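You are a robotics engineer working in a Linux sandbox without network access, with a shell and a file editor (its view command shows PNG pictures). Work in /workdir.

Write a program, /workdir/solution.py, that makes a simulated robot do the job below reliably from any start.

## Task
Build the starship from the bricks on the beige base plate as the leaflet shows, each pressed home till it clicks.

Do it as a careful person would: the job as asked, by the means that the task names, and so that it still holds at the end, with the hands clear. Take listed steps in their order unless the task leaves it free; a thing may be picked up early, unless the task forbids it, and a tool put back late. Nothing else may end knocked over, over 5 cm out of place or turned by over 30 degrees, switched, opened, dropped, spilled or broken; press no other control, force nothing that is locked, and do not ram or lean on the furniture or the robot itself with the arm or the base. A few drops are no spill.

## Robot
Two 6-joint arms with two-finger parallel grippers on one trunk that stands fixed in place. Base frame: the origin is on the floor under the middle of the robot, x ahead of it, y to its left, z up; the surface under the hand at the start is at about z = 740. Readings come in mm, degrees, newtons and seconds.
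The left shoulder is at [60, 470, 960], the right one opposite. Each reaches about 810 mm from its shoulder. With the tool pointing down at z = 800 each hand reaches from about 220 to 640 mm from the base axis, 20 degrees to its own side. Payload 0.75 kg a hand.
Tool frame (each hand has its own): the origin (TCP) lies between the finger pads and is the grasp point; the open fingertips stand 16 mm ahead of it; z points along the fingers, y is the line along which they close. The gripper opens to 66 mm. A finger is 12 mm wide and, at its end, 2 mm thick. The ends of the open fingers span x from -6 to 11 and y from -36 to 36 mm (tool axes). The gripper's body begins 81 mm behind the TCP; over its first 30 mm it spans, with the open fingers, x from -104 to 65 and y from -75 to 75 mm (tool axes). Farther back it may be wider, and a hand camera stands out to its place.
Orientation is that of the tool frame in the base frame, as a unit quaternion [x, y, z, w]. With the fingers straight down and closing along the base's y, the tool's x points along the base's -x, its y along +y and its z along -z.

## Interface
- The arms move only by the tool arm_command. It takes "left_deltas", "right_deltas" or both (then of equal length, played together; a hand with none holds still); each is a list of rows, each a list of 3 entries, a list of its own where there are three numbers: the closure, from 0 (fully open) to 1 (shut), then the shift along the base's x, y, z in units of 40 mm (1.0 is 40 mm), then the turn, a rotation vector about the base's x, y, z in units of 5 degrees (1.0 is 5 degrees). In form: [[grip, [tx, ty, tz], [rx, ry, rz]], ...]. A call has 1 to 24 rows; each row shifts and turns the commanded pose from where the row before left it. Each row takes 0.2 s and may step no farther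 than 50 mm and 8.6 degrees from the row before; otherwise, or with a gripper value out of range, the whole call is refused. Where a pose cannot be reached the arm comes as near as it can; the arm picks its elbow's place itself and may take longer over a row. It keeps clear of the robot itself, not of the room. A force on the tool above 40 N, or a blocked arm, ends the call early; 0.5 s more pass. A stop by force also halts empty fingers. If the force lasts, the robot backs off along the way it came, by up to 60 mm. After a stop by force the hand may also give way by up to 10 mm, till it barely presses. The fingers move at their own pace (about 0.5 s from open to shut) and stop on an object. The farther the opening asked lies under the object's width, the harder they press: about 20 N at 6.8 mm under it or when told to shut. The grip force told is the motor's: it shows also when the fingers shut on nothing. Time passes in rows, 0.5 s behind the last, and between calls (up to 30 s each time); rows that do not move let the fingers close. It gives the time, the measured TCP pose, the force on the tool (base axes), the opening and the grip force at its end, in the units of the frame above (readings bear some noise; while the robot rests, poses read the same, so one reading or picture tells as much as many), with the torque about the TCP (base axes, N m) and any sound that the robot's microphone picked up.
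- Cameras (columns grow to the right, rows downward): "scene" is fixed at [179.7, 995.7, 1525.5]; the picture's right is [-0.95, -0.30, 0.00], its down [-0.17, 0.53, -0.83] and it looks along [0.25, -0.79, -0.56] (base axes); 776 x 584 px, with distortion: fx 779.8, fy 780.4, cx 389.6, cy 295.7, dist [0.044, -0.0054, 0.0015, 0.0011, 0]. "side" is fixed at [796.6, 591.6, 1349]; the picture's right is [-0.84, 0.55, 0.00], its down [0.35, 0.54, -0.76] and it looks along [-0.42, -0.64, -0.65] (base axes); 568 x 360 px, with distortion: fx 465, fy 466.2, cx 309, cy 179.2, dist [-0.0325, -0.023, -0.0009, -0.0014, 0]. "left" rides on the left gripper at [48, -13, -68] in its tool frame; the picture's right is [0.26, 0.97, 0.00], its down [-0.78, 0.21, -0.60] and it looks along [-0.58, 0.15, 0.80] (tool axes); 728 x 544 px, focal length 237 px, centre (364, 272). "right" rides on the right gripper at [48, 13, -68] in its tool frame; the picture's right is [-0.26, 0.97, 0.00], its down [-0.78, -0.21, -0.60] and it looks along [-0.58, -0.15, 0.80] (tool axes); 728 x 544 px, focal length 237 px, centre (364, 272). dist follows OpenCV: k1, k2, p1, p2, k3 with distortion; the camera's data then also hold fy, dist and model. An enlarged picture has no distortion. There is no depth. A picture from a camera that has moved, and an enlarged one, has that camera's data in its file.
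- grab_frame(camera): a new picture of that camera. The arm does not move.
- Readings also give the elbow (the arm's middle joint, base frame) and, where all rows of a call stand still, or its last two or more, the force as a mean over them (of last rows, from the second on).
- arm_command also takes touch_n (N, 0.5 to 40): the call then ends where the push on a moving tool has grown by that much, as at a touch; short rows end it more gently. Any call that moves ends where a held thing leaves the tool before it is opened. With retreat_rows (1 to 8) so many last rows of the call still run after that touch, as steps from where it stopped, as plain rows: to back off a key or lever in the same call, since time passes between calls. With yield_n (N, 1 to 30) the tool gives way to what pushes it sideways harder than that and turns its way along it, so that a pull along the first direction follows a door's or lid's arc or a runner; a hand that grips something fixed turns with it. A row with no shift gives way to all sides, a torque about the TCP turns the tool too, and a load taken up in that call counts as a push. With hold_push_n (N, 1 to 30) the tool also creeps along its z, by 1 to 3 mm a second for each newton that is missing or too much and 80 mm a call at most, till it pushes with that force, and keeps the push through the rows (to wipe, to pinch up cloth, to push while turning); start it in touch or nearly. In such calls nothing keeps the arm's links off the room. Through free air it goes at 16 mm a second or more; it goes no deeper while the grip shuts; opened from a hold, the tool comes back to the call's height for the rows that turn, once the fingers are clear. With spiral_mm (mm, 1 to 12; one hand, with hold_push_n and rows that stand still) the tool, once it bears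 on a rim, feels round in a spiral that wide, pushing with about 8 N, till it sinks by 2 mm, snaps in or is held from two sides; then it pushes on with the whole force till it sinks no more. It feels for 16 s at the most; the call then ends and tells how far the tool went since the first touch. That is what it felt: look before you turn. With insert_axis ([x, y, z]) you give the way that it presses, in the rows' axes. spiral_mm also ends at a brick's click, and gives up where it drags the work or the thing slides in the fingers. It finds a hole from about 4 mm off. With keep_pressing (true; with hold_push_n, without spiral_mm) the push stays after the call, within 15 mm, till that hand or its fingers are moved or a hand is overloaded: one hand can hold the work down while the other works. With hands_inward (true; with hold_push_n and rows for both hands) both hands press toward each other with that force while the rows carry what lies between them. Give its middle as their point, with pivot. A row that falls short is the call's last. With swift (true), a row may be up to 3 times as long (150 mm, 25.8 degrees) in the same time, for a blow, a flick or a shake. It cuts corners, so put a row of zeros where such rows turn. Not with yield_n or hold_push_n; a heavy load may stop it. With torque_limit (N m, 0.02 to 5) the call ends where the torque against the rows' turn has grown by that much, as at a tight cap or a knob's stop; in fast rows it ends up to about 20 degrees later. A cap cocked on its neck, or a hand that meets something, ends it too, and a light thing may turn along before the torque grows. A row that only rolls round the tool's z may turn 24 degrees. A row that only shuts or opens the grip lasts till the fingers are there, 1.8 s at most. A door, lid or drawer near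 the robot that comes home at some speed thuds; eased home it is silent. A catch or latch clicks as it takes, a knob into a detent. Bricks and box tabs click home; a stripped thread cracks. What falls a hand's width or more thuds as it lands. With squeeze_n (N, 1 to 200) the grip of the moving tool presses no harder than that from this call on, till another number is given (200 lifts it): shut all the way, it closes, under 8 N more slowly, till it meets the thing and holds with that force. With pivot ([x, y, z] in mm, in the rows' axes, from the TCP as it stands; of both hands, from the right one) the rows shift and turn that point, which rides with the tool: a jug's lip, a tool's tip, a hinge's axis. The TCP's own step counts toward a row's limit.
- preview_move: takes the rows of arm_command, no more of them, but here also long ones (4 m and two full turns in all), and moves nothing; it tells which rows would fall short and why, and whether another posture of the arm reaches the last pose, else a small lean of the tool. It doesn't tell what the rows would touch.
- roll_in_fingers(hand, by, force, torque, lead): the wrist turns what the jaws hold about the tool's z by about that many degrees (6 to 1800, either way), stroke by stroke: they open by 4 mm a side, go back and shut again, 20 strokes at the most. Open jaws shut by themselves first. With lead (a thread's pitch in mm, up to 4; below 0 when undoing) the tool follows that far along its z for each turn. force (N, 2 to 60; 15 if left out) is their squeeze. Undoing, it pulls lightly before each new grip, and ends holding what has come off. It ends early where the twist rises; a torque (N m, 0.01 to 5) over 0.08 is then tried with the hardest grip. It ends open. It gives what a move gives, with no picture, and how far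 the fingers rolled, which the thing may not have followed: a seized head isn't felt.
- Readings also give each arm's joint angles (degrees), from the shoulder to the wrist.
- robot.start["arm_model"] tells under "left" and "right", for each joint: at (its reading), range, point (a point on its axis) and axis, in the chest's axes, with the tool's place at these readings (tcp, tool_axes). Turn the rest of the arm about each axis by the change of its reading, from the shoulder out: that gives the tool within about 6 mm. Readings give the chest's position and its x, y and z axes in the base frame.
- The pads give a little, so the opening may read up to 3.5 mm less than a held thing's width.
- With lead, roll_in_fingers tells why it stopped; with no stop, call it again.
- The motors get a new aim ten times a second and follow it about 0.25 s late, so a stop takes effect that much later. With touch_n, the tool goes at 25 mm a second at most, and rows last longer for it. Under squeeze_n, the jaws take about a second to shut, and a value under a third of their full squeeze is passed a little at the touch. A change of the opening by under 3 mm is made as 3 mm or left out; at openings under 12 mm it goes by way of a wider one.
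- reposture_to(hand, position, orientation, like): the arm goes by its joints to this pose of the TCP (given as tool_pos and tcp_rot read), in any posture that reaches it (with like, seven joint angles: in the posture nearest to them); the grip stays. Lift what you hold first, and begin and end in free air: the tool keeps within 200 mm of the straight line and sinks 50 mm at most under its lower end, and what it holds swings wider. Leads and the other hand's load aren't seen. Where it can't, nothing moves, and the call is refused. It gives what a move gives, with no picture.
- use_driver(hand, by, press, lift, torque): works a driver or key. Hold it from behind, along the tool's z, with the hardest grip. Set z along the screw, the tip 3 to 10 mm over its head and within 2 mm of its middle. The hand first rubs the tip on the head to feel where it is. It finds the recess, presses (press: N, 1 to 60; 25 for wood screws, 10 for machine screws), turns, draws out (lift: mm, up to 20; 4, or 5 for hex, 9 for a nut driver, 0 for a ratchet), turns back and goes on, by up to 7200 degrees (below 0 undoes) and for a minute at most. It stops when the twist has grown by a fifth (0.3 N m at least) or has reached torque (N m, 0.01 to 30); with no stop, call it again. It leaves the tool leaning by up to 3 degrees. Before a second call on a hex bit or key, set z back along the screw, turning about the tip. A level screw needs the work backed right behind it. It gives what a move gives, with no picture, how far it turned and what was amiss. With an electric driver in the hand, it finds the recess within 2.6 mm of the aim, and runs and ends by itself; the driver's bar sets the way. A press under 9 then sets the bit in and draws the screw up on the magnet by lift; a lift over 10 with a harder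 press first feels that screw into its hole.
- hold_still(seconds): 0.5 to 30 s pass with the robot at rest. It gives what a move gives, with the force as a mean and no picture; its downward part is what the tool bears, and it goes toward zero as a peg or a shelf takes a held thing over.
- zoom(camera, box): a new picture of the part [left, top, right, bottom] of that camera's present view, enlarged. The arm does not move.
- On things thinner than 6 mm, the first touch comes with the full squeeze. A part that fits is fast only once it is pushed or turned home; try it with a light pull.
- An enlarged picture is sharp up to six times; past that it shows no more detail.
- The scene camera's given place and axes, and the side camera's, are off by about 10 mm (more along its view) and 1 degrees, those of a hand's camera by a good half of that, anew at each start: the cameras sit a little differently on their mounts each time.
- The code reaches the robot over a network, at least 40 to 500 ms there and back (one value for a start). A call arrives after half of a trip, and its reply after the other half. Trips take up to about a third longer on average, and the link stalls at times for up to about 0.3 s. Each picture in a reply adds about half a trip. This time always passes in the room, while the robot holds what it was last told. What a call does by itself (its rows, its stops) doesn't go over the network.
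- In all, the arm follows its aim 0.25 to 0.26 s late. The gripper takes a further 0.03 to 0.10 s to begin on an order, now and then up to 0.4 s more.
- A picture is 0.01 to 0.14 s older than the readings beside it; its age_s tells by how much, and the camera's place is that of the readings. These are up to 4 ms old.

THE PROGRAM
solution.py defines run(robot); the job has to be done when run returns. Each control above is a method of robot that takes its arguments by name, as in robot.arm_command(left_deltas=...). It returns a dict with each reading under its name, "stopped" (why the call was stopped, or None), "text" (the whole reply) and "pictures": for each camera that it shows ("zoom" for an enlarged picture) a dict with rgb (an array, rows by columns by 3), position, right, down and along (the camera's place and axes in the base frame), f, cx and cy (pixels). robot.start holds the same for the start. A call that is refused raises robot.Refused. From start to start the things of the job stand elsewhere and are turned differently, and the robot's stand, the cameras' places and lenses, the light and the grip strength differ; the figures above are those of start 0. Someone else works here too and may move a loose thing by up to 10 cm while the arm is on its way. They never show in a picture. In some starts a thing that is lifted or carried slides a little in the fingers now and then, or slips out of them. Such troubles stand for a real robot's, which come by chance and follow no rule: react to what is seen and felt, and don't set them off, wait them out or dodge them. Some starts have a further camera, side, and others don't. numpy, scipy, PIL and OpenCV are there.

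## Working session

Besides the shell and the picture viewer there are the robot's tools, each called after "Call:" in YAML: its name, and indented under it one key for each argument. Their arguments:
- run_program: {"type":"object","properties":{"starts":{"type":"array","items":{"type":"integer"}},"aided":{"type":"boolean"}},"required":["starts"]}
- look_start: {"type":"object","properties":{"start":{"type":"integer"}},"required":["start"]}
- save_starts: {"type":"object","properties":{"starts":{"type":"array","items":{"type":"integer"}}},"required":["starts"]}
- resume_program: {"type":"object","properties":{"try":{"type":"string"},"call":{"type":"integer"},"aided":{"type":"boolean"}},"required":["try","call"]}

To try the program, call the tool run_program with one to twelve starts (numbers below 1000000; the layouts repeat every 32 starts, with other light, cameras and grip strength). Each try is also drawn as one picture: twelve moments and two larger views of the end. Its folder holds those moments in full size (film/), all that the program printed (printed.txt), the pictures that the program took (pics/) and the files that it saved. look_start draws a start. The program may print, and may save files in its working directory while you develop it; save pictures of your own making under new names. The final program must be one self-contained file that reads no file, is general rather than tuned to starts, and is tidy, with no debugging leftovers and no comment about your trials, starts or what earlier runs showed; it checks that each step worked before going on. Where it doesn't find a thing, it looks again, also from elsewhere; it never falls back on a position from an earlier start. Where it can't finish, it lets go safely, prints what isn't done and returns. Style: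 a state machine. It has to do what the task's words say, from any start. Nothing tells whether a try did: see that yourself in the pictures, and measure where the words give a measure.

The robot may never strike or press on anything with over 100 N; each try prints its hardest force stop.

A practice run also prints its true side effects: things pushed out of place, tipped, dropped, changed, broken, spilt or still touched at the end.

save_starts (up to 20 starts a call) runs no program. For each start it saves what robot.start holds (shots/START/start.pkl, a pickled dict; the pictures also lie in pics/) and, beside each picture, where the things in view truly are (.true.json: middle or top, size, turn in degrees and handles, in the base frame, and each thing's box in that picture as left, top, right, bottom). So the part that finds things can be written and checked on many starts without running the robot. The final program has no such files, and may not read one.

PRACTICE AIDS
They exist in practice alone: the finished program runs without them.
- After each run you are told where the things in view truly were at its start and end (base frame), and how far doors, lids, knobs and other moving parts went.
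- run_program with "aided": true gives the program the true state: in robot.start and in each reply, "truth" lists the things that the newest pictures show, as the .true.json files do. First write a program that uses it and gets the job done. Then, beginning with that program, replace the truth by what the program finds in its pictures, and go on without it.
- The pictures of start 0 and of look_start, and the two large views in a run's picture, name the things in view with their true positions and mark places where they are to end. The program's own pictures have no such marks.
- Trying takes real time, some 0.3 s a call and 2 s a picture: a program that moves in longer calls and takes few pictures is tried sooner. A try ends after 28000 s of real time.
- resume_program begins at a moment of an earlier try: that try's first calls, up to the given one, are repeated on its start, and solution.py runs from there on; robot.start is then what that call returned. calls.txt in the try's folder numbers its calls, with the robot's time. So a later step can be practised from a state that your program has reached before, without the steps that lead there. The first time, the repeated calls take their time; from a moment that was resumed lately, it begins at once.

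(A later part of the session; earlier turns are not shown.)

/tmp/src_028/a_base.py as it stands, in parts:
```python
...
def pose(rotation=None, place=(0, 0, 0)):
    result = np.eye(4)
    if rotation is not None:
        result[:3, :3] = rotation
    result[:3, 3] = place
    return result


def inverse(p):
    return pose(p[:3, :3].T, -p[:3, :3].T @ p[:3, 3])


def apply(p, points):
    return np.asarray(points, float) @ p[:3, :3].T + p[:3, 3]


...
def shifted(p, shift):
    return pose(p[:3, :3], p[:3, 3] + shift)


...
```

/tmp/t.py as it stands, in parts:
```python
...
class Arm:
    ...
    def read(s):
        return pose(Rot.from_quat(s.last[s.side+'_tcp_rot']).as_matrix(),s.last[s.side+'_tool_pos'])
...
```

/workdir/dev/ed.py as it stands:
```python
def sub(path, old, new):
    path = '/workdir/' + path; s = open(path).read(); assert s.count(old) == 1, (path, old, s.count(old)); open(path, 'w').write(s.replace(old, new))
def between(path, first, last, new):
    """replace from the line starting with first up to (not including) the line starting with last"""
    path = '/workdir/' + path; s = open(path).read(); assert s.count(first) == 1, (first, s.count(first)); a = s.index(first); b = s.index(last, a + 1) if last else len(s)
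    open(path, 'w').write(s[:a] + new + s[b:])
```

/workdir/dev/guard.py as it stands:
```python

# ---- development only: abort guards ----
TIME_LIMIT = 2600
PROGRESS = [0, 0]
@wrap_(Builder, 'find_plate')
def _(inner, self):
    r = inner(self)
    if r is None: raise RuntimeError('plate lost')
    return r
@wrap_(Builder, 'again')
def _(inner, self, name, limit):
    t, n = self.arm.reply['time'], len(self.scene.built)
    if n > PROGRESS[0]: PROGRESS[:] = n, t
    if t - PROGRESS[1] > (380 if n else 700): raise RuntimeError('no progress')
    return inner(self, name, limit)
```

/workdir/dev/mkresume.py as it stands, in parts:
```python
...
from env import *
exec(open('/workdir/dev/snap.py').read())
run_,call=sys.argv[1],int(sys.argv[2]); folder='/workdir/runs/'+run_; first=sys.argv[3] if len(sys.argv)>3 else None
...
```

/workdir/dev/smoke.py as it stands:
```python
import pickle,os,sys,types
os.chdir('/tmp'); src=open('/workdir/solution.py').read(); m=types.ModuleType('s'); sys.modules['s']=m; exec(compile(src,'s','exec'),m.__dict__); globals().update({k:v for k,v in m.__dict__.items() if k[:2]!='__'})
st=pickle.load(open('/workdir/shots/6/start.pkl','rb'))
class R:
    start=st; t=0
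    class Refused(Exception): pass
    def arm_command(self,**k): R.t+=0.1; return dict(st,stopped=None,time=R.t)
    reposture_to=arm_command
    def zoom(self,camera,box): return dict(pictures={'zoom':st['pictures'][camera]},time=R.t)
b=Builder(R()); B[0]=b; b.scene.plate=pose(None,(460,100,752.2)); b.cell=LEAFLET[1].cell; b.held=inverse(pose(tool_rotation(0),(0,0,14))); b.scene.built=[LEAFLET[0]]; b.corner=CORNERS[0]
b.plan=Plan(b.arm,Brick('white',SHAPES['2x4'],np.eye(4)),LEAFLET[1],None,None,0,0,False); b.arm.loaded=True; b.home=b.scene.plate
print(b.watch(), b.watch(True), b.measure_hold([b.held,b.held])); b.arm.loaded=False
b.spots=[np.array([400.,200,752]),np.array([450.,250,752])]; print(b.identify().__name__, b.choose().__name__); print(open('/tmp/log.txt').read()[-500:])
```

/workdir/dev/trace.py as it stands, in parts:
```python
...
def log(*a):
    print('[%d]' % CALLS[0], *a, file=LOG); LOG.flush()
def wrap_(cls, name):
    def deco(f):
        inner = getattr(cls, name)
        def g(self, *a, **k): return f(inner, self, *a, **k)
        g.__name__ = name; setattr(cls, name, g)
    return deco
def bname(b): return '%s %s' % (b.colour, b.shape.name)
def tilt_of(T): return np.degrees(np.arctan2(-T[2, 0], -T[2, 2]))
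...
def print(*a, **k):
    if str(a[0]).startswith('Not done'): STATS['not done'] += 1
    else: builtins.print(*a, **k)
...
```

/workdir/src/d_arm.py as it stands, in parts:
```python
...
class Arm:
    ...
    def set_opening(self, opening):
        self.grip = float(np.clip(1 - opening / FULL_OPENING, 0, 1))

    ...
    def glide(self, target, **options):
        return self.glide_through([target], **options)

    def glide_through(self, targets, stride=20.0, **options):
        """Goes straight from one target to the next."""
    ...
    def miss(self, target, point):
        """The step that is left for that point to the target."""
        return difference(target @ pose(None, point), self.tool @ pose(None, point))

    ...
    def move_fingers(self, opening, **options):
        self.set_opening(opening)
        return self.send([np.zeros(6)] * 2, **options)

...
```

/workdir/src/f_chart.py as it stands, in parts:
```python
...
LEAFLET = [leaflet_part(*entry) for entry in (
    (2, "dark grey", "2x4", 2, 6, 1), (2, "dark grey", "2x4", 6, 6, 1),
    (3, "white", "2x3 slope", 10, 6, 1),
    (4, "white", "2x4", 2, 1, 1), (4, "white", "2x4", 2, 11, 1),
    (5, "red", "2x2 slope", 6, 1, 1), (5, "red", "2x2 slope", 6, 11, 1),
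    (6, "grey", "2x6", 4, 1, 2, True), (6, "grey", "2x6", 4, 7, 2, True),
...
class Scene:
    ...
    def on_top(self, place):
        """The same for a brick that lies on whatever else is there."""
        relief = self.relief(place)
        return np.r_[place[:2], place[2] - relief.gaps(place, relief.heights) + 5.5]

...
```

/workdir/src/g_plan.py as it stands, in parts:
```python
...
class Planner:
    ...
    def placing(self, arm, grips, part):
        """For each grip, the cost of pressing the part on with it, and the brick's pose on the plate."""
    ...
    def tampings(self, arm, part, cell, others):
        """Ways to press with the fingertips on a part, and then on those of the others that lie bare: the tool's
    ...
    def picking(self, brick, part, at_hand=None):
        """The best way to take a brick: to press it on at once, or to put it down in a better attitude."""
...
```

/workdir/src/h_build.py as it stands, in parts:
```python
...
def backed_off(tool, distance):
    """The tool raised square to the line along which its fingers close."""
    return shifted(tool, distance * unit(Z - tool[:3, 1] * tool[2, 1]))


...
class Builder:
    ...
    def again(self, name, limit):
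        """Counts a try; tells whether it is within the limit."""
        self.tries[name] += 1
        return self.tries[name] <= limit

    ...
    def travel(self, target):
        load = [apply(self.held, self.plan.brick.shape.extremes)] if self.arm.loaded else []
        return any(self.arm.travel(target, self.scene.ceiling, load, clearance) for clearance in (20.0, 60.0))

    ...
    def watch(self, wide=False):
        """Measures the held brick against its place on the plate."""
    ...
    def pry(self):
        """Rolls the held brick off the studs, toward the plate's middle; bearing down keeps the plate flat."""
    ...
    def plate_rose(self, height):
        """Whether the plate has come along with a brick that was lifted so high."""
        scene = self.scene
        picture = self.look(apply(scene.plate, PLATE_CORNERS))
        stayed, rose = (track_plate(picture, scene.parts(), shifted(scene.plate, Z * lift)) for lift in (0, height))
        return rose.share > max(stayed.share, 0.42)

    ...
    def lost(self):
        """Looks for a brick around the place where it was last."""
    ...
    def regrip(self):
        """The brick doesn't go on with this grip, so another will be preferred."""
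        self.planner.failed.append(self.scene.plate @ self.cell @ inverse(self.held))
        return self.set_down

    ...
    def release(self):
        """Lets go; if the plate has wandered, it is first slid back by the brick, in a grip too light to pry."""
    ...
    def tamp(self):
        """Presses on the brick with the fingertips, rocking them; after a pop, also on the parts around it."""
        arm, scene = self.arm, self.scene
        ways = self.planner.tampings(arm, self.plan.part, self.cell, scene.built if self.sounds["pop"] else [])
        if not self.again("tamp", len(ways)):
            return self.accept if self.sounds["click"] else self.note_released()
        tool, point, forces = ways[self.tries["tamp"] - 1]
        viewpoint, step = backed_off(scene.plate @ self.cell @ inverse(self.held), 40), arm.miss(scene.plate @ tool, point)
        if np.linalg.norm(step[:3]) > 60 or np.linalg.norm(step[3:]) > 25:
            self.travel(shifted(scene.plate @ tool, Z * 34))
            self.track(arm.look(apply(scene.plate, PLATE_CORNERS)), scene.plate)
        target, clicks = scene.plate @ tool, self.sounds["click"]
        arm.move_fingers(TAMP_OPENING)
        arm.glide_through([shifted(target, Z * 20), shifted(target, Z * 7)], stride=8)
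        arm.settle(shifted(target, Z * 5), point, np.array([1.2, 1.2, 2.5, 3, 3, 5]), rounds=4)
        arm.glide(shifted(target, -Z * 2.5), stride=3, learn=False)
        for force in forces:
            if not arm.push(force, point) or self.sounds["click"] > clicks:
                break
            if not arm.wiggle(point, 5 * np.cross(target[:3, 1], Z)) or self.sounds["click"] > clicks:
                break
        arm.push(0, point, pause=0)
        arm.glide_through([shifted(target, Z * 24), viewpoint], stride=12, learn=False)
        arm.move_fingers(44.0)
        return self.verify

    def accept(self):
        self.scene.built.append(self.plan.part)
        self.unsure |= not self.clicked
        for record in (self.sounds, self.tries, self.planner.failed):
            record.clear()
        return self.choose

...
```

```bash
cd /workdir; cat > /tmp/e2.py <<'E'
import sys; sys.path.insert(0,'/workdir/dev')
from ed import *
H='src/h_build.py'
sub(H,'''        viewpoint, step = backed_off(scene.plate @ self.cell @ inverse(self.held), 40), arm.miss(scene.plate @ tool, point)
''','''        step = arm.miss(scene.plate @ tool, point)
''')
sub(H,'''        arm.glide_through([shifted(target, Z * 24), viewpoint], stride=12, learn=False)
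        arm.move_fingers(44.0)
''','''        arm.glide(shifted(target, Z * 20), stride=12, learn=False, pause=0)
        arm.set_opening(44.0)
        self.travel(backed_off(scene.plate @ self.cell @ inverse(self.held), 40))
''')
E
python3 /tmp/e2.py
cat > dev/exp16.py <<'E'

STOP_AFTER = 3
@wrap_(Builder, 'choose')
def _(inner, self):
    odd = [b for b in self.scene.bricks if b.pose[2, 2] < 0.995 and b.moves < 5 and len(b.failed) < 3]
    if odd and not self.scene.built and self.again('odd', 14):
        PROGRESS[1] = self.arm.reply['time'] - 400
        log('ODD', [(bname(b), -b.pose[2, :3].round(2), b.moves) for b in odd]); plans = [p for p in (self.planner.picking(b, None) for b in odd) if p.cost < np.inf]
        if plans:
            self.plan = min(plans, key=lambda p: p.cost); self.tries['inspect'] = 0; return self.inspect
    return inner(self)
E
./build.sh dev/snap.py dev/trace.py dev/guard.py dev/timing.py dev/exp16.py; cat > dev/smoke2.py <<'E'
exec(open('/workdir/dev/smoke.py').read().split('print(b.watch()')[0])
b.plan.brick.pose=b.scene.plate@b.cell; b.on_studs=True; b.pry(); print(b.plate_rose(28))
t=time.time(); b.scene.built=LEAFLET[:9]; b.sounds['pop']=1
for k in (9,2,5,11,12):
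    b.plan.part=LEAFLET[k]; b.cell=LEAFLET[k].cell; b.scene.built=[p for p in LEAFLET[:max(k,1)]]
    for tool,pt,f in b.planner.tampings(b.arm,b.plan.part,b.cell,b.scene.built): print(k,apply(inverse(b.cell)@tool,pt),round(tilt_of(tool)),pt,f)
print(time.time()-t); print(b.tamp().__name__, b.release().__name__, b.regrip().__name__, b.planner.placing(b.arm,inverse(b.held)[None],b.plan.part)[0], b.scene.on_top(np.array([460,100,800.])), b.accept().__name__)
b.last_place=np.array([800,100,800.]); print(b.lost().__name__, b.suspects)
E
python3 dev/smoke2.py
```

```text
2589 solution.py
False
9 [0.  0.  6.5] 10 [ 7.8  0.  16. ] (24, 33)
9 [-4.7  0.   6.5] 10 [ 7.8  0.  16. ] (33, 46)
9 [4.7 0.  6.5] 10 [ 7.8  0.  16. ] (33, 46)
9 [0.  0.  6.5] 10 [ 7.8  0.  16. ] (33, 46)
9 [-37.4   0.   -3.1] -10 [-2.2  0.  16. ] (24,)
9 [-20.  -24.    6.5] 10 [ 7.8  0.  16. ] (24,)
9 [-20.  -42.8   6.5] 10 [ 7.8  0.  16. ] (24,)
9 [-20.   -5.2   6.5] 10 [ 7.8  0.  16. ] (24,)
9 [-20.   24.    6.5] -10 [-2.2  0.  16. ] (24,)
9 [-20.    5.2   6.5] 10 [ 7.8  0.  16. ] (24,)
2 [0.  0.  3.9] 10 [ 7.8  0.  16. ] (24, 33)
2 [-4.7  0.   6.1] 10 [ 7.8  0.  16. ] (33, 46)
2 [4.7 0.  1.7] 10 [ 7.8  0.  16. ] (33, 46)
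2 [0.  0.  3.9] 10 [ 7.8  0.  16. ] (33, 46)
2 [-28.    0.    6.5] 10 [ 7.8  0.  16. ] (24,)
2 [-37.4   0.    6.5] 10 [ 7.8  0.  16. ] (24,)
2 [-18.6   0.    6.5] 10 [ 7.8  0.  16. ] (24,)
2 [-60.    0.    6.5] 10 [ 7.8  0.  16. ] (24,)
2 [-69.4   0.    6.5] -10 [-2.2  0.  16. ] (24,)
2 [-50.6   0.    6.5] 10 [ 7.8  0.  16. ] (24,)
5 [-2.7  0.   6.5] 10 [ 7.8  0.  16. ] (24, 33)
5 [-2.7  0.   6.5] 10 [ 7.8  0.  16. ] (33, 46)
5 [-24.    0.    6.5] 10 [ 7.8  0.  16. ] (24,)
5 [-33.4   0.    6.5] 10 [ 7.8  0.  16. ] (24,)
5 [-14.6   0.    6.5] 10 [ 7.8  0.  16. ] (24,)
5 [ 8.  40.   6.5] 10 [ 7.8  0.  16. ] (24,)
5 [-1.4 40.   6.5] 10 [ 7.8  0.  16. ] (24,)
5 [17.4 40.   6.5] 10 [ 7.8  0.  16. ] (24,)
11 [-2.7  0.   6.5] 10 [ 7.8  0.  16. ] (24, 33)
11 [-2.7  0.   6.5] 10 [ 7.8  0.  16. ] (33, 46)
11 [12.   0.  -5.7] 10 [ 7.8  0.  16. ] (24,)
11 [16.7  0.  -7.9] 10 [ 7.8  0.  16. ] (24,)
11 [-20.    0.    6.5] 10 [ 7.8  0.  16. ] (24,)
11 [-24.7   0.    6.5] 10 [ 7.8  0.  16. ] (24,)
11 [-15.3   0.    6.5] 10 [ 7.8  0.  16. ] (24,)
11 [-40.  -24.    6.5] 10 [ 7.8  0.  16. ] (24,)
12 [0.  0.  6.5] 10 [ 7.8  0.  16. ] (24, 33)
12 [0.  0.  6.5] 10 [ 7.8  0.  16. ] (33, 46)
12 [16.  16.   6.5] 10 [ 7.8  0.  16. ] (24,)
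12 [16.  -2.8  6.5] 10 [ 7.8  0.  16. ] (24,)
12 [16.  34.8  6.5] 10 [ 7.8  0.  16. ] (24,)
12 [29.3  0.  -3.1] 10 [ 7.8  0.  16. ] (24,)
12 [-0.  40.   6.5] -10 [-2.2  0.  16. ] (24,)
12 [36.  40.   6.5] 10 [ 7.8  0.  16. ] (24,)
0.14731693267822266
verify verify set_down [8.2] [460.  100.  778.6] choose
survey [array([800. , 100. , 754.5])]
```

Call:
run_program:
  starts: [45,33,41,47,53,43,44,54,58,50]
  aided: true

```text
start 45: the program ran to its end; ended at 751 s after 434 calls; force stops 0; side effects: none; picture: runs/030_start45/film.png
truly, at the start (base frame, mm): beige base plate middle [467.0, -60.0, 751.0], turned -102.0 degrees; dark grey two-by-four brick middle [340.0, -38.0, 755.0], turned -11.0 degrees; dark grey two-by-four brick middle [636.0, 65.0, 746.0], turned 90.0 degrees; white two-by-three sloped brick middle [287.0, -265.0, 746.0], turned -47.0 degrees; white two-by-four brick middle [530.0, -251.0, 755.0], turned 87.0 degrees; white two-by-four brick middle [585.0, -178.0, 755.0], turned 82.0 degrees; red two-by-two sloped brick middle [429.0, 124.0, 755.0], turned -92.0 degrees; red two-by-two sloped brick middle [281.0, -216.0, 746.0], turned -19.0 degrees; grey two-by-six brick middle [303.0, -119.0, 746.0], turned -85.0 degrees; grey two-by-six brick middle [483.0, 120.0, 755.0], turned 87.0 degrees; black two-by-two brick middle [427.0, 171.0, 755.0], turned -90.0 degrees; white two-by-three brick middle [533.0, -307.0, 755.0], turned -31.0 degrees; white two-by-two sloped brick middle [517.0, 160.0, 755.0], turned -99.0 degrees; black round brick middle [324.0, -386.0, 746.0], turned -85.0 degrees; black round brick middle [480.0, 188.0, 755.0], turned 95.0 degrees; red two-by-four brick middle [554.0, 40.0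, 755.0], turned -175.0 degrees
truly, at the end (base frame, mm): beige base plate middle [464.0, -65.0, 751.0], turned -100.0 degrees; dark grey two-by-four brick middle [460.0, -89.0, 758.0], turned 80.0 degrees; dark grey two-by-four brick middle [466.0, -57.0, 758.0], turned -100.0 degrees; white two-by-three sloped brick middle [471.0, -30.0, 758.0], turned 80.0 degrees; white two-by-four brick middle [530.0, -251.0, 755.0], turned 87.0 degrees; white two-by-four brick middle [585.0, -178.0, 755.0], turned 82.0 degrees; red two-by-two sloped brick middle [429.0, 124.0, 755.0], turned -92.0 degrees; red two-by-two sloped brick middle [281.0, -216.0, 746.0], turned -19.0 degrees; grey two-by-six brick middle [512.0, -182.0, 755.0], turned -13.0 degrees; grey two-by-six brick middle [483.0, 120.0, 755.0], turned 87.0 degrees; black two-by-two brick middle [427.0, 171.0, 755.0], turned -90.0 degrees; white two-by-three brick middle [533.0, -307.0, 755.0], turned -31.0 degrees; white two-by-two sloped brick middle [517.0, 160.0, 755.0], turned -99.0 degrees; black round brick middle [324.0, -386.0, 746.0], turned -85.0 degrees; black round brick middle [480.0, 188.0, 755.0], turned 95.0 degrees; red two-by-four brick middle [554.0, 40.0, 755.0], turned -175.0 degrees
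built 3 t=750 real=1474 grasp=12 missed=0 set_down=9 dropped=0 lost=1 search=0 regrip=0 land=3 hook=6 level=3 press=3 tamp=3 stop=0

start 33: the program ran to its end; ended at 977 s after 603 calls; force stops 1, the hardest at 45 N; side effects: courier is still touched; courier does not stay where it was left; picture: runs/030_start33/film.png
truly, at the start (base frame, mm): beige base plate middle [451.0, 19.0, 751.0], turned 87.0 degrees; dark grey two-by-four brick middle [294.0, 147.0, 746.0], turned 47.0 degrees; dark grey two-by-four brick middle [422.0, 151.0, 755.0], turned 43.0 degrees; white two-by-three sloped brick middle [599.0, 13.0, 755.0], turned 11.0 degrees; white two-by-four brick middle [374.0, -249.0, 755.0], turned -133.0 degrees; white two-by-four brick middle [347.0, -203.0, 755.0], turned 155.0 degrees; red two-by-two sloped brick middle [429.0, 224.0, 755.0], turned -92.0 degrees; red two-by-two sloped brick middle [540.0, 113.0, 755.0], turned 15.0 degrees; grey two-by-six brick middle [419.0, -173.0, 755.0], turned 82.0 degrees; grey two-by-six brick middle [483.0, 220.0, 755.0], turned 87.0 degrees; black two-by-two brick middle [427.0, 271.0, 755.0], turned -90.0 degrees; white two-by-three brick middle [435.0, -302.0, 746.0], turned -25.0 degrees; white two-by-two sloped brick middle [325.0, 59.0, 748.0], turned 141.0 degrees; black round brick middle [555.0, -119.0, 755.0], turned -3.0 degrees; black round brick middle [459.0, 287.0, 755.0], turned -159.0 degrees; red two-by-four brick middle [551.0, 154.0, 755.0], turned 15.0 degrees
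truly, at the end (base frame, mm): beige base plate middle [464.0, 3.0, 751.0], turned 93.0 degrees; dark grey two-by-four brick middle [472.0, 4.0, 758.0], turned 3.0 degrees; dark grey two-by-four brick middle [440.0, 2.0, 758.0], turned 3.0 degrees; white two-by-three sloped brick middle [599.0, 13.0, 755.0], turned 11.0 degrees; white two-by-four brick middle [374.0, -249.0, 755.0], turned -133.0 degrees; white two-by-four brick middle [347.0, -203.0, 755.0], turned 155.0 degrees; red two-by-two sloped brick middle [429.0, 224.0, 755.0], turned -92.0 degrees; red two-by-two sloped brick middle [540.0, 113.0, 755.0], turned 15.0 degrees; grey two-by-six brick middle [419.0, -173.0, 755.0], turned 81.0 degrees; grey two-by-six brick middle [483.0, 220.0, 755.0], turned 87.0 degrees; black two-by-two brick middle [427.0, 271.0, 755.0], turned -90.0 degrees; white two-by-three brick middle [435.0, -302.0, 746.0], turned -25.0 degrees; white two-by-two sloped brick middle [325.0, 59.0, 748.0], turned 161.0 degrees; black round brick middle [555.0, -119.0, 755.0], turned -3.0 degrees; black round brick middle [459.0, 287.0, 755.0], turned -160.0 degrees; red two-by-four brick middle [551.0, 154.0, 755.0], turned 15.0 degrees
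CRASH er, self, *a, **k)
                                 ~^^^^^^^^^^^^^^^^^^^^^^
  File "solution.py", line 2563, in _
    if t - PROGRESS[1] > (380 if n else 700): raise RuntimeError('no progress')
                                              ^^^^^^^^^^^^^^^^^^^^^^^^^^^^^^^^^
RuntimeError: no progress

built 2 t=975 real=2076 grasp=20 missed=13 set_down=4 dropped=0 lost=0 search=0 regrip=1 land=9 hook=34 level=2 press=2 tamp=2 stop=1

start 41: the program ran to its end; ended at 536 s after 360 calls; force stops 0; side effects: none; picture: runs/030_start41/film.png
truly, at the start (base frame, mm): beige base plate middle [471.0, -144.0, 751.0], turned -85.0 degrees; dark grey two-by-four brick middle [557.0, -309.0, 755.0], turned -1.0 degrees; dark grey two-by-four brick middle [375.0, -449.0, 755.0], turned -102.0 degrees; white two-by-three sloped brick middle [287.0, -163.0, 746.0], turned 117.0 degrees; white two-by-four brick middle [603.0, -138.0, 755.0], turned -176.0 degrees; white two-by-four brick middle [422.0, -282.0, 755.0], turned 161.0 degrees; red two-by-two sloped brick middle [444.0, 32.0, 755.0], turned 9.0 degrees; red two-by-two sloped brick middle [338.0, -248.0, 743.0], turned 82.0 degrees; grey two-by-six brick middle [594.0, -72.0, 755.0], turned 136.0 degrees; grey two-by-six brick middle [512.0, 14.0, 755.0], turned 169.0 degrees; black two-by-two brick middle [425.0, 66.0, 755.0], turned -87.0 degrees; white two-by-three brick middle [454.0, -482.0, 746.0], turned -110.0 degrees; white two-by-two sloped brick middle [303.0, -109.0, 746.0], turned -39.0 degrees; black round brick middle [611.0, -176.0, 755.0], turned 112.0 degrees; black round brick middle [482.0, 67.0, 755.0], turned 134.0 degrees; red two-by-four brick middle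 [351.0, -72.0, 755.0], turned 91.0 degrees
truly, at the end (base frame, mm): beige base plate middle [473.0, -143.0, 751.0], turned -89.0 degrees; dark grey two-by-four brick middle [481.0, -142.0, 758.0], turned 1.0 degrees; dark grey two-by-four brick middle [449.0, -143.0, 758.0], turned -179.0 degrees; white two-by-three sloped brick middle [509.0, -142.0, 758.0], turned 1.0 degrees; white two-by-four brick middle [603.0, -138.0, 755.0], turned -176.0 degrees; white two-by-four brick middle [422.0, -281.0, 755.0], turned 161.0 degrees; red two-by-two sloped brick middle [445.0, 32.0, 755.0], turned 9.0 degrees; grey two-by-six brick middle [594.0, -72.0, 755.0], turned 136.0 degrees; grey two-by-six brick middle [513.0, 14.0, 755.0], turned 169.0 degrees; black two-by-two brick middle [425.0, 66.0, 755.0], turned -87.0 degrees; white two-by-three brick middle [454.0, -482.0, 746.0], turned -110.0 degrees; white two-by-two sloped brick middle [303.0, -109.0, 746.0], turned -39.0 degrees; black round brick middle [611.0, -176.0, 755.0], turned 112.0 degrees; black round brick middle [482.0, 67.0, 755.0], turned 134.0 degrees; red two-by-four brick middle [351.0, -72.0, 755.0], turned 91.0 degrees; light blue two-by-two sloped brick middle [675.0, 200.0, 746.0], turned -179.0 degrees
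built 3 t=536 real=1271 grasp=8 missed=0 set_down=5 dropped=0 lost=0 search=0 regrip=0 land=3 hook=9 level=3 press=3 tamp=3 stop=0

start 47: the program ran to its end; ended at 1166 s after 536 calls; force stops 3, the hardest at 56 N; side effects: none; picture: runs/030_start47/film.png
truly, at the start (base frame, mm): beige base plate middle [504.0, -76.0, 751.0], turned 81.0 degrees; dark grey two-by-four brick middle [498.0, -252.0, 755.0], turned 157.0 degrees; dark grey two-by-four brick middle [443.0, -393.0, 746.0], turned -131.0 degrees; white two-by-three sloped brick middle [385.0, -199.0, 755.0], turned 33.0 degrees; white two-by-four brick middle [306.0, -3.0, 746.0], turned -93.0 degrees; white two-by-four brick middle [332.0, -298.0, 752.0], turned -137.0 degrees; red two-by-two sloped brick middle [429.0, 124.0, 755.0], turned -92.0 degrees; red two-by-two sloped brick middle [339.0, -66.0, 755.0], turned -165.0 degrees; grey two-by-six brick middle [333.0, 53.0, 753.0], turned 47.0 degrees; grey two-by-six brick middle [483.0, 120.0, 755.0], turned 87.0 degrees; black two-by-two brick middle [449.0, 191.0, 755.0], turned -81.0 degrees; white two-by-three brick middle [379.0, -397.0, 746.0], turned 159.0 degrees; white two-by-two sloped brick middle [303.0, -84.0, 746.0], turned 133.0 degrees; black round brick middle [370.0, -146.0, 755.0], turned 154.0 degrees; black round brick middle [437.0, 157.0, 755.0], turned 173.0 degrees; red two-by-four brick middle [295.0, 149.0, 746.0], turned -91.0 degrees
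truly, at the end (base frame, mm): beige base plate middle [570.0, -56.0, 751.0], turned 84.0 degrees; dark grey two-by-four brick middle [570.0, -233.0, 755.0], turned 159.0 degrees; dark grey two-by-four brick middle [466.0, -382.0, 756.0], turned 52.0 degrees; white two-by-three sloped brick middle [456.0, -184.0, 755.0], turned 35.0 degrees; white two-by-four brick middle [455.0, -36.0, 755.0], turned -82.0 degrees; white two-by-four brick middle [460.0, -82.0, 755.0], turned -74.0 degrees; red two-by-two sloped brick middle [487.0, 141.0, 755.0], turned -90.0 degrees; red two-by-two sloped brick middle [438.0, -38.0, 755.0], turned -172.0 degrees; grey two-by-six brick middle [514.0, 67.0, 755.0], turned 137.0 degrees; grey two-by-six brick middle [541.0, 139.0, 755.0], turned 89.0 degrees; black two-by-two brick middle [505.0, 209.0, 755.0], turned -78.0 degrees; white two-by-three brick middle [379.0, -397.0, 746.0], turned 159.0 degrees; white two-by-two sloped brick middle [303.0, -84.0, 746.0], turned 133.0 degrees; black round brick middle [435.0, -120.0, 755.0], turned 151.0 degrees; black round brick middle [494.0, 174.0, 755.0], turned 175.0 degrees; red two-by-four brick middle [295.0, 149.0, 746.0], turned -91.0 degrees
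CRASH er, self, *a, **k)
                                 ~^^^^^^^^^^^^^^^^^^^^^^
  File "solution.py", line 2563, in _
    if t - PROGRESS[1] > (380 if n else 700): raise RuntimeError('no progress')
                                              ^^^^^^^^^^^^^^^^^^^^^^^^^^^^^^^^^
RuntimeError: no progress

built 0 t=1165 real=1793 grasp=16 missed=13 set_down=3 dropped=0 lost=8 search=1 regrip=0 land=0 hook=0 level=0 press=0 tamp=0 stop=3

start 53: the program ran to its end; ended at 531 s after 324 calls; force stops 0; side effects: none; picture: runs/030_start53/film.png
truly, at the start (base frame, mm): beige base plate middle [425.0, 204.0, 751.0], turned -157.0 degrees; dark grey two-by-four brick middle [557.0, 284.0, 755.0], turned -80.0 degrees; dark grey two-by-four brick middle [299.0, 177.0, 746.0], turned -32.0 degrees; white two-by-three sloped brick middle [430.0, -78.0, 755.0], turned -156.0 degrees; white two-by-four brick middle [324.0, -220.0, 746.0], turned 101.0 degrees; white two-by-four brick middle [436.0, -1.0, 755.0], turned 69.0 degrees; red two-by-two sloped brick middle [420.0, 329.0, 755.0], turned 17.0 degrees; red two-by-two sloped brick middle [355.0, 94.0, 755.0], turned -30.0 degrees; grey two-by-six brick middle [600.0, 181.0, 755.0], turned -1.0 degrees; grey two-by-six brick middle [483.0, 320.0, 755.0], turned 87.0 degrees; black two-by-two brick middle [427.0, 372.0, 755.0], turned -90.0 degrees; white two-by-three brick middle [468.0, -150.0, 755.0], turned 179.0 degrees; white two-by-two sloped brick middle [618.0, 252.0, 746.0], turned -166.0 degrees; black round brick middle [306.0, -75.0, 746.0], turned -151.0 degrees; black round brick middle [480.0, 388.0, 755.0], turned 95.0 degrees; red two-by-four brick middle [502.0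, 553.0, 746.0], turned -115.0 degrees
truly, at the end (base frame, mm): beige base plate middle [431.0, 201.0, 751.0], turned -160.0 degrees; dark grey two-by-four brick middle [422.0, 223.0, 758.0], turned -70.0 degrees; dark grey two-by-four brick middle [433.0, 193.0, 758.0], turned -70.0 degrees; white two-by-three sloped brick middle [430.0, -78.0, 755.0], turned -156.0 degrees; white two-by-four brick middle [324.0, -220.0, 746.0], turned 101.0 degrees; white two-by-four brick middle [436.0, -1.0, 755.0], turned 69.0 degrees; red two-by-two sloped brick middle [420.0, 329.0, 755.0], turned 17.0 degrees; red two-by-two sloped brick middle [355.0, 94.0, 755.0], turned -30.0 degrees; grey two-by-six brick middle [600.0, 181.0, 755.0], turned -1.0 degrees; grey two-by-six brick middle [483.0, 320.0, 755.0], turned 87.0 degrees; black two-by-two brick middle [427.0, 372.0, 755.0], turned -90.0 degrees; white two-by-three brick middle [468.0, -150.0, 755.0], turned 179.0 degrees; white two-by-two sloped brick middle [618.0, 252.0, 746.0], turned -166.0 degrees; black round brick middle [372.0, 5.0, 755.0], turned -3.0 degrees; black round brick middle [480.0, 388.0, 755.0], turned 95.0 degrees; red two-by-four brick middle [502.0, 553.0, 746.0], turned -115.0 degrees
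built 3 t=530 real=1177 grasp=7 missed=0 set_down=4 dropped=0 lost=0 search=0 regrip=0 land=3 hook=7 level=3 press=3 tamp=3 stop=0

start 43: the program ran to its end; ended at 521 s after 307 calls; force stops 0; side effects: none; picture: runs/030_start43/film.png
truly, at the start (base frame, mm): beige base plate middle [480.0, -116.0, 751.0], turned -46.0 degrees; dark grey two-by-four brick middle [338.0, -292.0, 746.0], turned -179.0 degrees; dark grey two-by-four brick middle [346.0, -58.0, 746.0], turned 172.0 degrees; white two-by-three sloped brick middle [375.0, -303.0, 752.0], turned 12.0 degrees; white two-by-four brick middle [622.0, -299.0, 755.0], turned -29.0 degrees; white two-by-four brick middle [417.0, -417.0, 752.0], turned -146.0 degrees; red two-by-two sloped brick middle [479.0, 74.0, 755.0], turned -92.0 degrees; red two-by-two sloped brick middle [599.0, -197.0, 755.0], turned 156.0 degrees; grey two-by-six brick middle [625.0, -83.0, 755.0], turned -37.0 degrees; grey two-by-six brick middle [533.0, 70.0, 755.0], turned 87.0 degrees; black two-by-two brick middle [477.0, 122.0, 755.0], turned -90.0 degrees; white two-by-three brick middle [366.0, -110.0, 746.0], turned 150.0 degrees; white two-by-two sloped brick middle [564.0, 17.0, 755.0], turned 43.0 degrees; black round brick middle [350.0, -341.0, 746.0], turned 144.0 degrees; black round brick middle [520.0, 125.0, 755.0], turned -178.0 degrees; red two-by-four brick middle [390.0, 34.0, 755.0], turned 70.0 degrees
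truly, at the end (base frame, mm): beige base plate middle [473.0, -120.0, 751.0], turned -48.0 degrees; dark grey two-by-four brick middle [455.0, -137.0, 758.0], turned -138.0 degrees; dark grey two-by-four brick middle [479.0, -115.0, 758.0], turned -138.0 degrees; white two-by-three sloped brick middle [500.0, -96.0, 758.0], turned 42.0 degrees; white two-by-four brick middle [622.0, -299.0, 755.0], turned -29.0 degrees; white two-by-four brick middle [442.0, -233.0, 755.0], turned 180.0 degrees; red two-by-two sloped brick middle [479.0, 74.0, 755.0], turned -92.0 degrees; red two-by-two sloped brick middle [599.0, -197.0, 755.0], turned 156.0 degrees; grey two-by-six brick middle [625.0, -83.0, 755.0], turned -37.0 degrees; grey two-by-six brick middle [533.0, 70.0, 755.0], turned 87.0 degrees; black two-by-two brick middle [477.0, 122.0, 755.0], turned -90.0 degrees; white two-by-three brick middle [366.0, -110.0, 746.0], turned 150.0 degrees; white two-by-two sloped brick middle [564.0, 17.0, 755.0], turned 43.0 degrees; black round brick middle [350.0, -341.0, 746.0], turned 144.0 degrees; black round brick middle [520.0, 125.0, 755.0], turned -178.0 degrees; red two-by-four brick middle [390.0, 34.0, 755.0], turned 70.0 degrees
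built 3 t=520 real=1127 grasp=5 missed=0 set_down=2 dropped=0 lost=0 search=1 regrip=0 land=3 hook=9 level=3 press=3 tamp=2 stop=0

start 44: the program ran to its end; ended at 553 s after 327 calls; force stops 0; side effects: none; picture: runs/030_start44/film.png
truly, at the start (base frame, mm): beige base plate middle [465.0, -85.0, 751.0], turned -88.0 degrees; dark grey two-by-four brick middle [344.0, -347.0, 755.0], turned 79.0 degrees; dark grey two-by-four brick middle [333.0, -401.0, 751.0], turned -114.0 degrees; white two-by-three sloped brick middle [302.0, -292.0, 746.0], turned 145.0 degrees; white two-by-four brick middle [287.0, -25.0, 746.0], turned -10.0 degrees; white two-by-four brick middle [463.0, -460.0, 746.0], turned 119.0 degrees; red two-by-two sloped brick middle [432.0, 79.0, 755.0], turned -92.0 degrees; red two-by-two sloped brick middle [373.0, -423.0, 743.0], turned 146.0 degrees; grey two-by-six brick middle [584.0, -133.0, 755.0], turned 153.0 degrees; grey two-by-six brick middle [494.0, 69.0, 755.0], turned -25.0 degrees; black two-by-two brick middle [441.0, 113.0, 755.0], turned 162.0 degrees; white two-by-three brick middle [590.0, -313.0, 755.0], turned -131.0 degrees; white two-by-two sloped brick middle [440.0, 270.0, 746.0], turned 13.0 degrees; black round brick middle [375.0, -63.0, 755.0], turned 69.0 degrees; black round brick middle [510.0, 111.0, 755.0], turned -100.0 degrees; red two-by-four brick middle [351.0, -8.0, 755.0], turned -165.0 degrees
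truly, at the end (base frame, mm): beige base plate middle [461.0, -79.0, 751.0], turned -88.0 degrees; dark grey two-by-four brick middle [437.0, -80.0, 758.0], turned 2.0 degrees; dark grey two-by-four brick middle [469.0, -79.0, 758.0], turned -178.0 degrees; white two-by-three sloped brick middle [497.0, -78.0, 758.0], turned 2.0 degrees; white two-by-four brick middle [287.0, -25.0, 746.0], turned -10.0 degrees; white two-by-four brick middle [463.0, -460.0, 746.0], turned 119.0 degrees; red two-by-two sloped brick middle [432.0, 79.0, 755.0], turned -92.0 degrees; red two-by-two sloped brick middle [453.0, -191.0, 752.0], turned -150.0 degrees; grey two-by-six brick middle [584.0, -133.0, 755.0], turned 153.0 degrees; grey two-by-six brick middle [494.0, 69.0, 755.0], turned -25.0 degrees; black two-by-two brick middle [441.0, 113.0, 755.0], turned 162.0 degrees; white two-by-three brick middle [590.0, -313.0, 755.0], turned -131.0 degrees; white two-by-two sloped brick middle [440.0, 270.0, 746.0], turned 13.0 degrees; black round brick middle [375.0, -63.0, 755.0], turned 69.0 degrees; black round brick middle [510.0, 111.0, 755.0], turned -100.0 degrees; red two-by-four brick middle [351.0, -8.0, 755.0], turned -165.0 degrees
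built 3 t=553 real=1265 grasp=9 missed=0 set_down=6 dropped=0 lost=0 search=0 regrip=0 land=3 hook=7 level=3 press=3 tamp=2 stop=0

start 54: the program ran to its end; ended at 1030 s after 612 calls; force stops 0; side effects: none; picture: runs/030_start54/film.png
truly, at the start (base frame, mm): beige base plate middle [514.0, -92.0, 751.0], turned -179.0 degrees; dark grey two-by-four brick middle [339.0, -407.0, 755.0], turned 161.0 degrees; dark grey two-by-four brick middle [352.0, -50.0, 755.0], turned 106.0 degrees; white two-by-three sloped brick middle [558.0, -414.0, 755.0], turned 143.0 degrees; white two-by-four brick middle [504.0, -410.0, 755.0], turned 174.0 degrees; white two-by-four brick middle [320.0, -160.0, 748.0], turned -78.0 degrees; red two-by-two sloped brick middle [444.0, 0.0, 755.0], turned -133.0 degrees; red two-by-two sloped brick middle [534.0, -226.0, 755.0], turned 22.0 degrees; grey two-by-six brick middle [578.0, -196.0, 755.0], turned 61.0 degrees; grey two-by-six brick middle [483.0, 20.0, 755.0], turned 87.0 degrees; black two-by-two brick middle [448.0, 66.0, 755.0], turned -85.0 degrees; white two-by-three brick middle [591.0, -249.0, 755.0], turned -63.0 degrees; white two-by-two sloped brick middle [566.0, 98.0, 755.0], turned 168.0 degrees; black round brick middle [282.0, -175.0, 746.0], turned 5.0 degrees; black round brick middle [415.0, 71.0, 755.0], turned -8.0 degrees; red two-by-four brick middle [457.0, 243.0, 746.0], turned 39.0 degrees
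truly, at the end (base frame, mm): beige base plate middle [562.0, -81.0, 751.0], turned 154.0 degrees; dark grey two-by-four brick middle [569.0, -84.0, 758.0], turned 154.0 degrees; dark grey two-by-four brick middle [540.0, -70.0, 758.0], turned -26.0 degrees; white two-by-three sloped brick middle [386.0, 0.0, 755.0], turned -3.0 degrees; white two-by-four brick middle [502.0, -401.0, 755.0], turned 174.0 degrees; white two-by-four brick middle [380.0, 19.0, 755.0], turned 167.0 degrees; red two-by-two sloped brick middle [443.0, 9.0, 755.0], turned -133.0 degrees; red two-by-two sloped brick middle [532.0, -217.0, 755.0], turned 22.0 degrees; grey two-by-six brick middle [576.0, -187.0, 755.0], turned 60.0 degrees; grey two-by-six brick middle [487.0, 53.0, 755.0], turned 95.0 degrees; black two-by-two brick middle [447.0, 75.0, 755.0], turned -85.0 degrees; white two-by-three brick middle [589.0, -240.0, 755.0], turned -63.0 degrees; white two-by-two sloped brick middle [565.0, 107.0, 755.0], turned 167.0 degrees; black round brick middle [282.0, -175.0, 746.0], turned 5.0 degrees; black round brick middle [414.0, 80.0, 755.0], turned -9.0 degrees; red two-by-four brick middle [457.0, 243.0, 746.0], turned 39.0 degrees
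CRASH er, self, *a, **k)
                                 ~^^^^^^^^^^^^^^^^^^^^^^
  File "solution.py", line 2563, in _
    if t - PROGRESS[1] > (380 if n else 700): raise RuntimeError('no progress')
                                              ^^^^^^^^^^^^^^^^^^^^^^^^^^^^^^^^^
RuntimeError: no progress

built 2 t=1029 real=2131 grasp=13 missed=4 set_down=7 dropped=0 lost=3 search=0 regrip=3 land=20 hook=21 level=3 press=2 tamp=2 stop=0

start 58: the program ran to its end; ended at 711 s after 484 calls; force stops 0; side effects: none; picture: runs/030_start58/film.png
truly, at the start (base frame, mm): beige base plate middle [447.0, 68.0, 751.0], turned 176.0 degrees; dark grey two-by-four brick middle [404.0, -99.0, 755.0], turned 45.0 degrees; dark grey two-by-four brick middle [605.0, 42.0, 755.0], turned -177.0 degrees; white two-by-three sloped brick middle [305.0, -182.0, 746.0], turned 47.0 degrees; white two-by-four brick middle [566.0, -123.0, 755.0], turned -2.0 degrees; white two-by-four brick middle [538.0, -279.0, 752.0], turned -99.0 degrees; red two-by-two sloped brick middle [441.0, 214.0, 755.0], turned -94.0 degrees; red two-by-two sloped brick middle [298.0, -14.0, 746.0], turned -2.0 degrees; grey two-by-six brick middle [388.0, -274.0, 753.0], turned -146.0 degrees; grey two-by-six brick middle [495.0, 209.0, 755.0], turned 86.0 degrees; black two-by-two brick middle [461.0, 280.0, 755.0], turned -118.0 degrees; white two-by-three brick middle [297.0, -128.0, 746.0], turned 0.0 degrees; white two-by-two sloped brick middle [634.0, 256.0, 748.0], turned -53.0 degrees; black round brick middle [305.0, 149.0, 746.0], turned -13.0 degrees; black round brick middle [494.0, 277.0, 755.0], turned 93.0 degrees; red two-by-four brick middle [544.0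, 249.0, 755.0], turned 157.0 degrees
truly, at the end (base frame, mm): beige base plate middle [444.0, 65.0, 751.0], turned 180.0 degrees; dark grey two-by-four brick middle [452.0, 65.0, 758.0], turned 180.0 degrees; dark grey two-by-four brick middle [420.0, 65.0, 758.0], turned 180.0 degrees; white two-by-three sloped brick middle [480.0, 65.0, 758.0], turned 0.0 degrees; white two-by-four brick middle [566.0, -123.0, 755.0], turned -2.0 degrees; white two-by-four brick middle [460.0, -201.0, 755.0], turned -105.0 degrees; red two-by-two sloped brick middle [441.0, 214.0, 755.0], turned -94.0 degrees; red two-by-two sloped brick middle [298.0, -14.0, 746.0], turned -2.0 degrees; grey two-by-six brick middle [436.0, -154.0, 755.0], turned -165.0 degrees; grey two-by-six brick middle [495.0, 209.0, 755.0], turned 86.0 degrees; black two-by-two brick middle [461.0, 280.0, 755.0], turned -118.0 degrees; white two-by-three brick middle [297.0, -128.0, 746.0], turned 0.0 degrees; white two-by-two sloped brick middle [425.0, 169.0, 752.0], turned 165.0 degrees; black round brick middle [305.0, 149.0, 746.0], turned -13.0 degrees; black round brick middle [494.0, 277.0, 755.0], turned 93.0 degrees; red two-by-four brick middle [544.0, 249.0, 755.0], turned 157.0 degrees
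built 3 t=711 real=1407 grasp=14 missed=0 set_down=11 dropped=0 lost=0 search=0 regrip=0 land=5 hook=15 level=3 press=3 tamp=3 stop=0

start 50: the program ran to its end; ended at 422 s after 275 calls; force stops 1, the hardest at 46 N; side effects: none; picture: runs/030_start50/film.png
truly, at the start (base frame, mm): beige base plate middle [527.0, -29.0, 751.0], turned 88.0 degrees; dark grey two-by-four brick middle [466.0, -376.0, 746.0], turned 93.0 degrees; dark grey two-by-four brick middle [615.0, -138.0, 755.0], turned 23.0 degrees; white two-by-three sloped brick middle [347.0, -91.0, 746.0], turned -81.0 degrees; white two-by-four brick middle [373.0, 27.0, 748.0], turned 80.0 degrees; white two-by-four brick middle [344.0, 18.0, 746.0], turned 145.0 degrees; red two-by-two sloped brick middle [479.0, 174.0, 755.0], turned -92.0 degrees; red two-by-two sloped brick middle [455.0, -301.0, 755.0], turned 127.0 degrees; grey two-by-six brick middle [558.0, -375.0, 746.0], turned 160.0 degrees; grey two-by-six brick middle [521.0, 183.0, 755.0], turned 110.0 degrees; black two-by-two brick middle [484.0, 243.0, 755.0], turned -10.0 degrees; white two-by-three brick middle [375.0, -353.0, 746.0], turned 40.0 degrees; white two-by-two sloped brick middle [414.0, -55.0, 755.0], turned -151.0 degrees; black round brick middle [438.0, -3.0, 755.0], turned -96.0 degrees; black round brick middle [530.0, 238.0, 755.0], turned 95.0 degrees; red two-by-four brick middle [340.0, 208.0, 746.0], turned 111.0 degrees
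truly, at the end (base frame, mm): beige base plate middle [500.0, -71.0, 751.0], turned 77.0 degrees; dark grey two-by-four brick middle [502.0, -63.0, 758.0], turned -103.0 degrees; dark grey two-by-four brick middle [495.0, -94.0, 758.0], turned 77.0 degrees; white two-by-three sloped brick middle [508.0, -36.0, 758.0], turned 77.0 degrees; white two-by-four brick middle [435.0, 81.0, 755.0], turned -62.0 degrees; white two-by-four brick middle [344.0, 18.0, 746.0], turned 145.0 degrees; red two-by-two sloped brick middle [479.0, 174.0, 755.0], turned -92.0 degrees; red two-by-two sloped brick middle [455.0, -301.0, 755.0], turned 127.0 degrees; grey two-by-six brick middle [558.0, -375.0, 746.0], turned 160.0 degrees; grey two-by-six brick middle [521.0, 183.0, 755.0], turned 110.0 degrees; black two-by-two brick middle [484.0, 243.0, 755.0], turned -10.0 degrees; white two-by-three brick middle [375.0, -353.0, 746.0], turned 40.0 degrees; white two-by-two sloped brick middle [414.0, -55.0, 755.0], turned -151.0 degrees; black round brick middle [438.0, -3.0, 755.0], turned -96.0 degrees; black round brick middle [530.0, 238.0, 755.0], turned 95.0 degrees; red two-by-four brick middle [340.0, 208.0, 746.0], turned 111.0 degrees
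built 3 t=421 real=962 grasp=4 missed=0 set_down=1 dropped=0 lost=0 search=0 regrip=0 land=3 hook=7 level=3 press=3 tamp=4 stop=1
```

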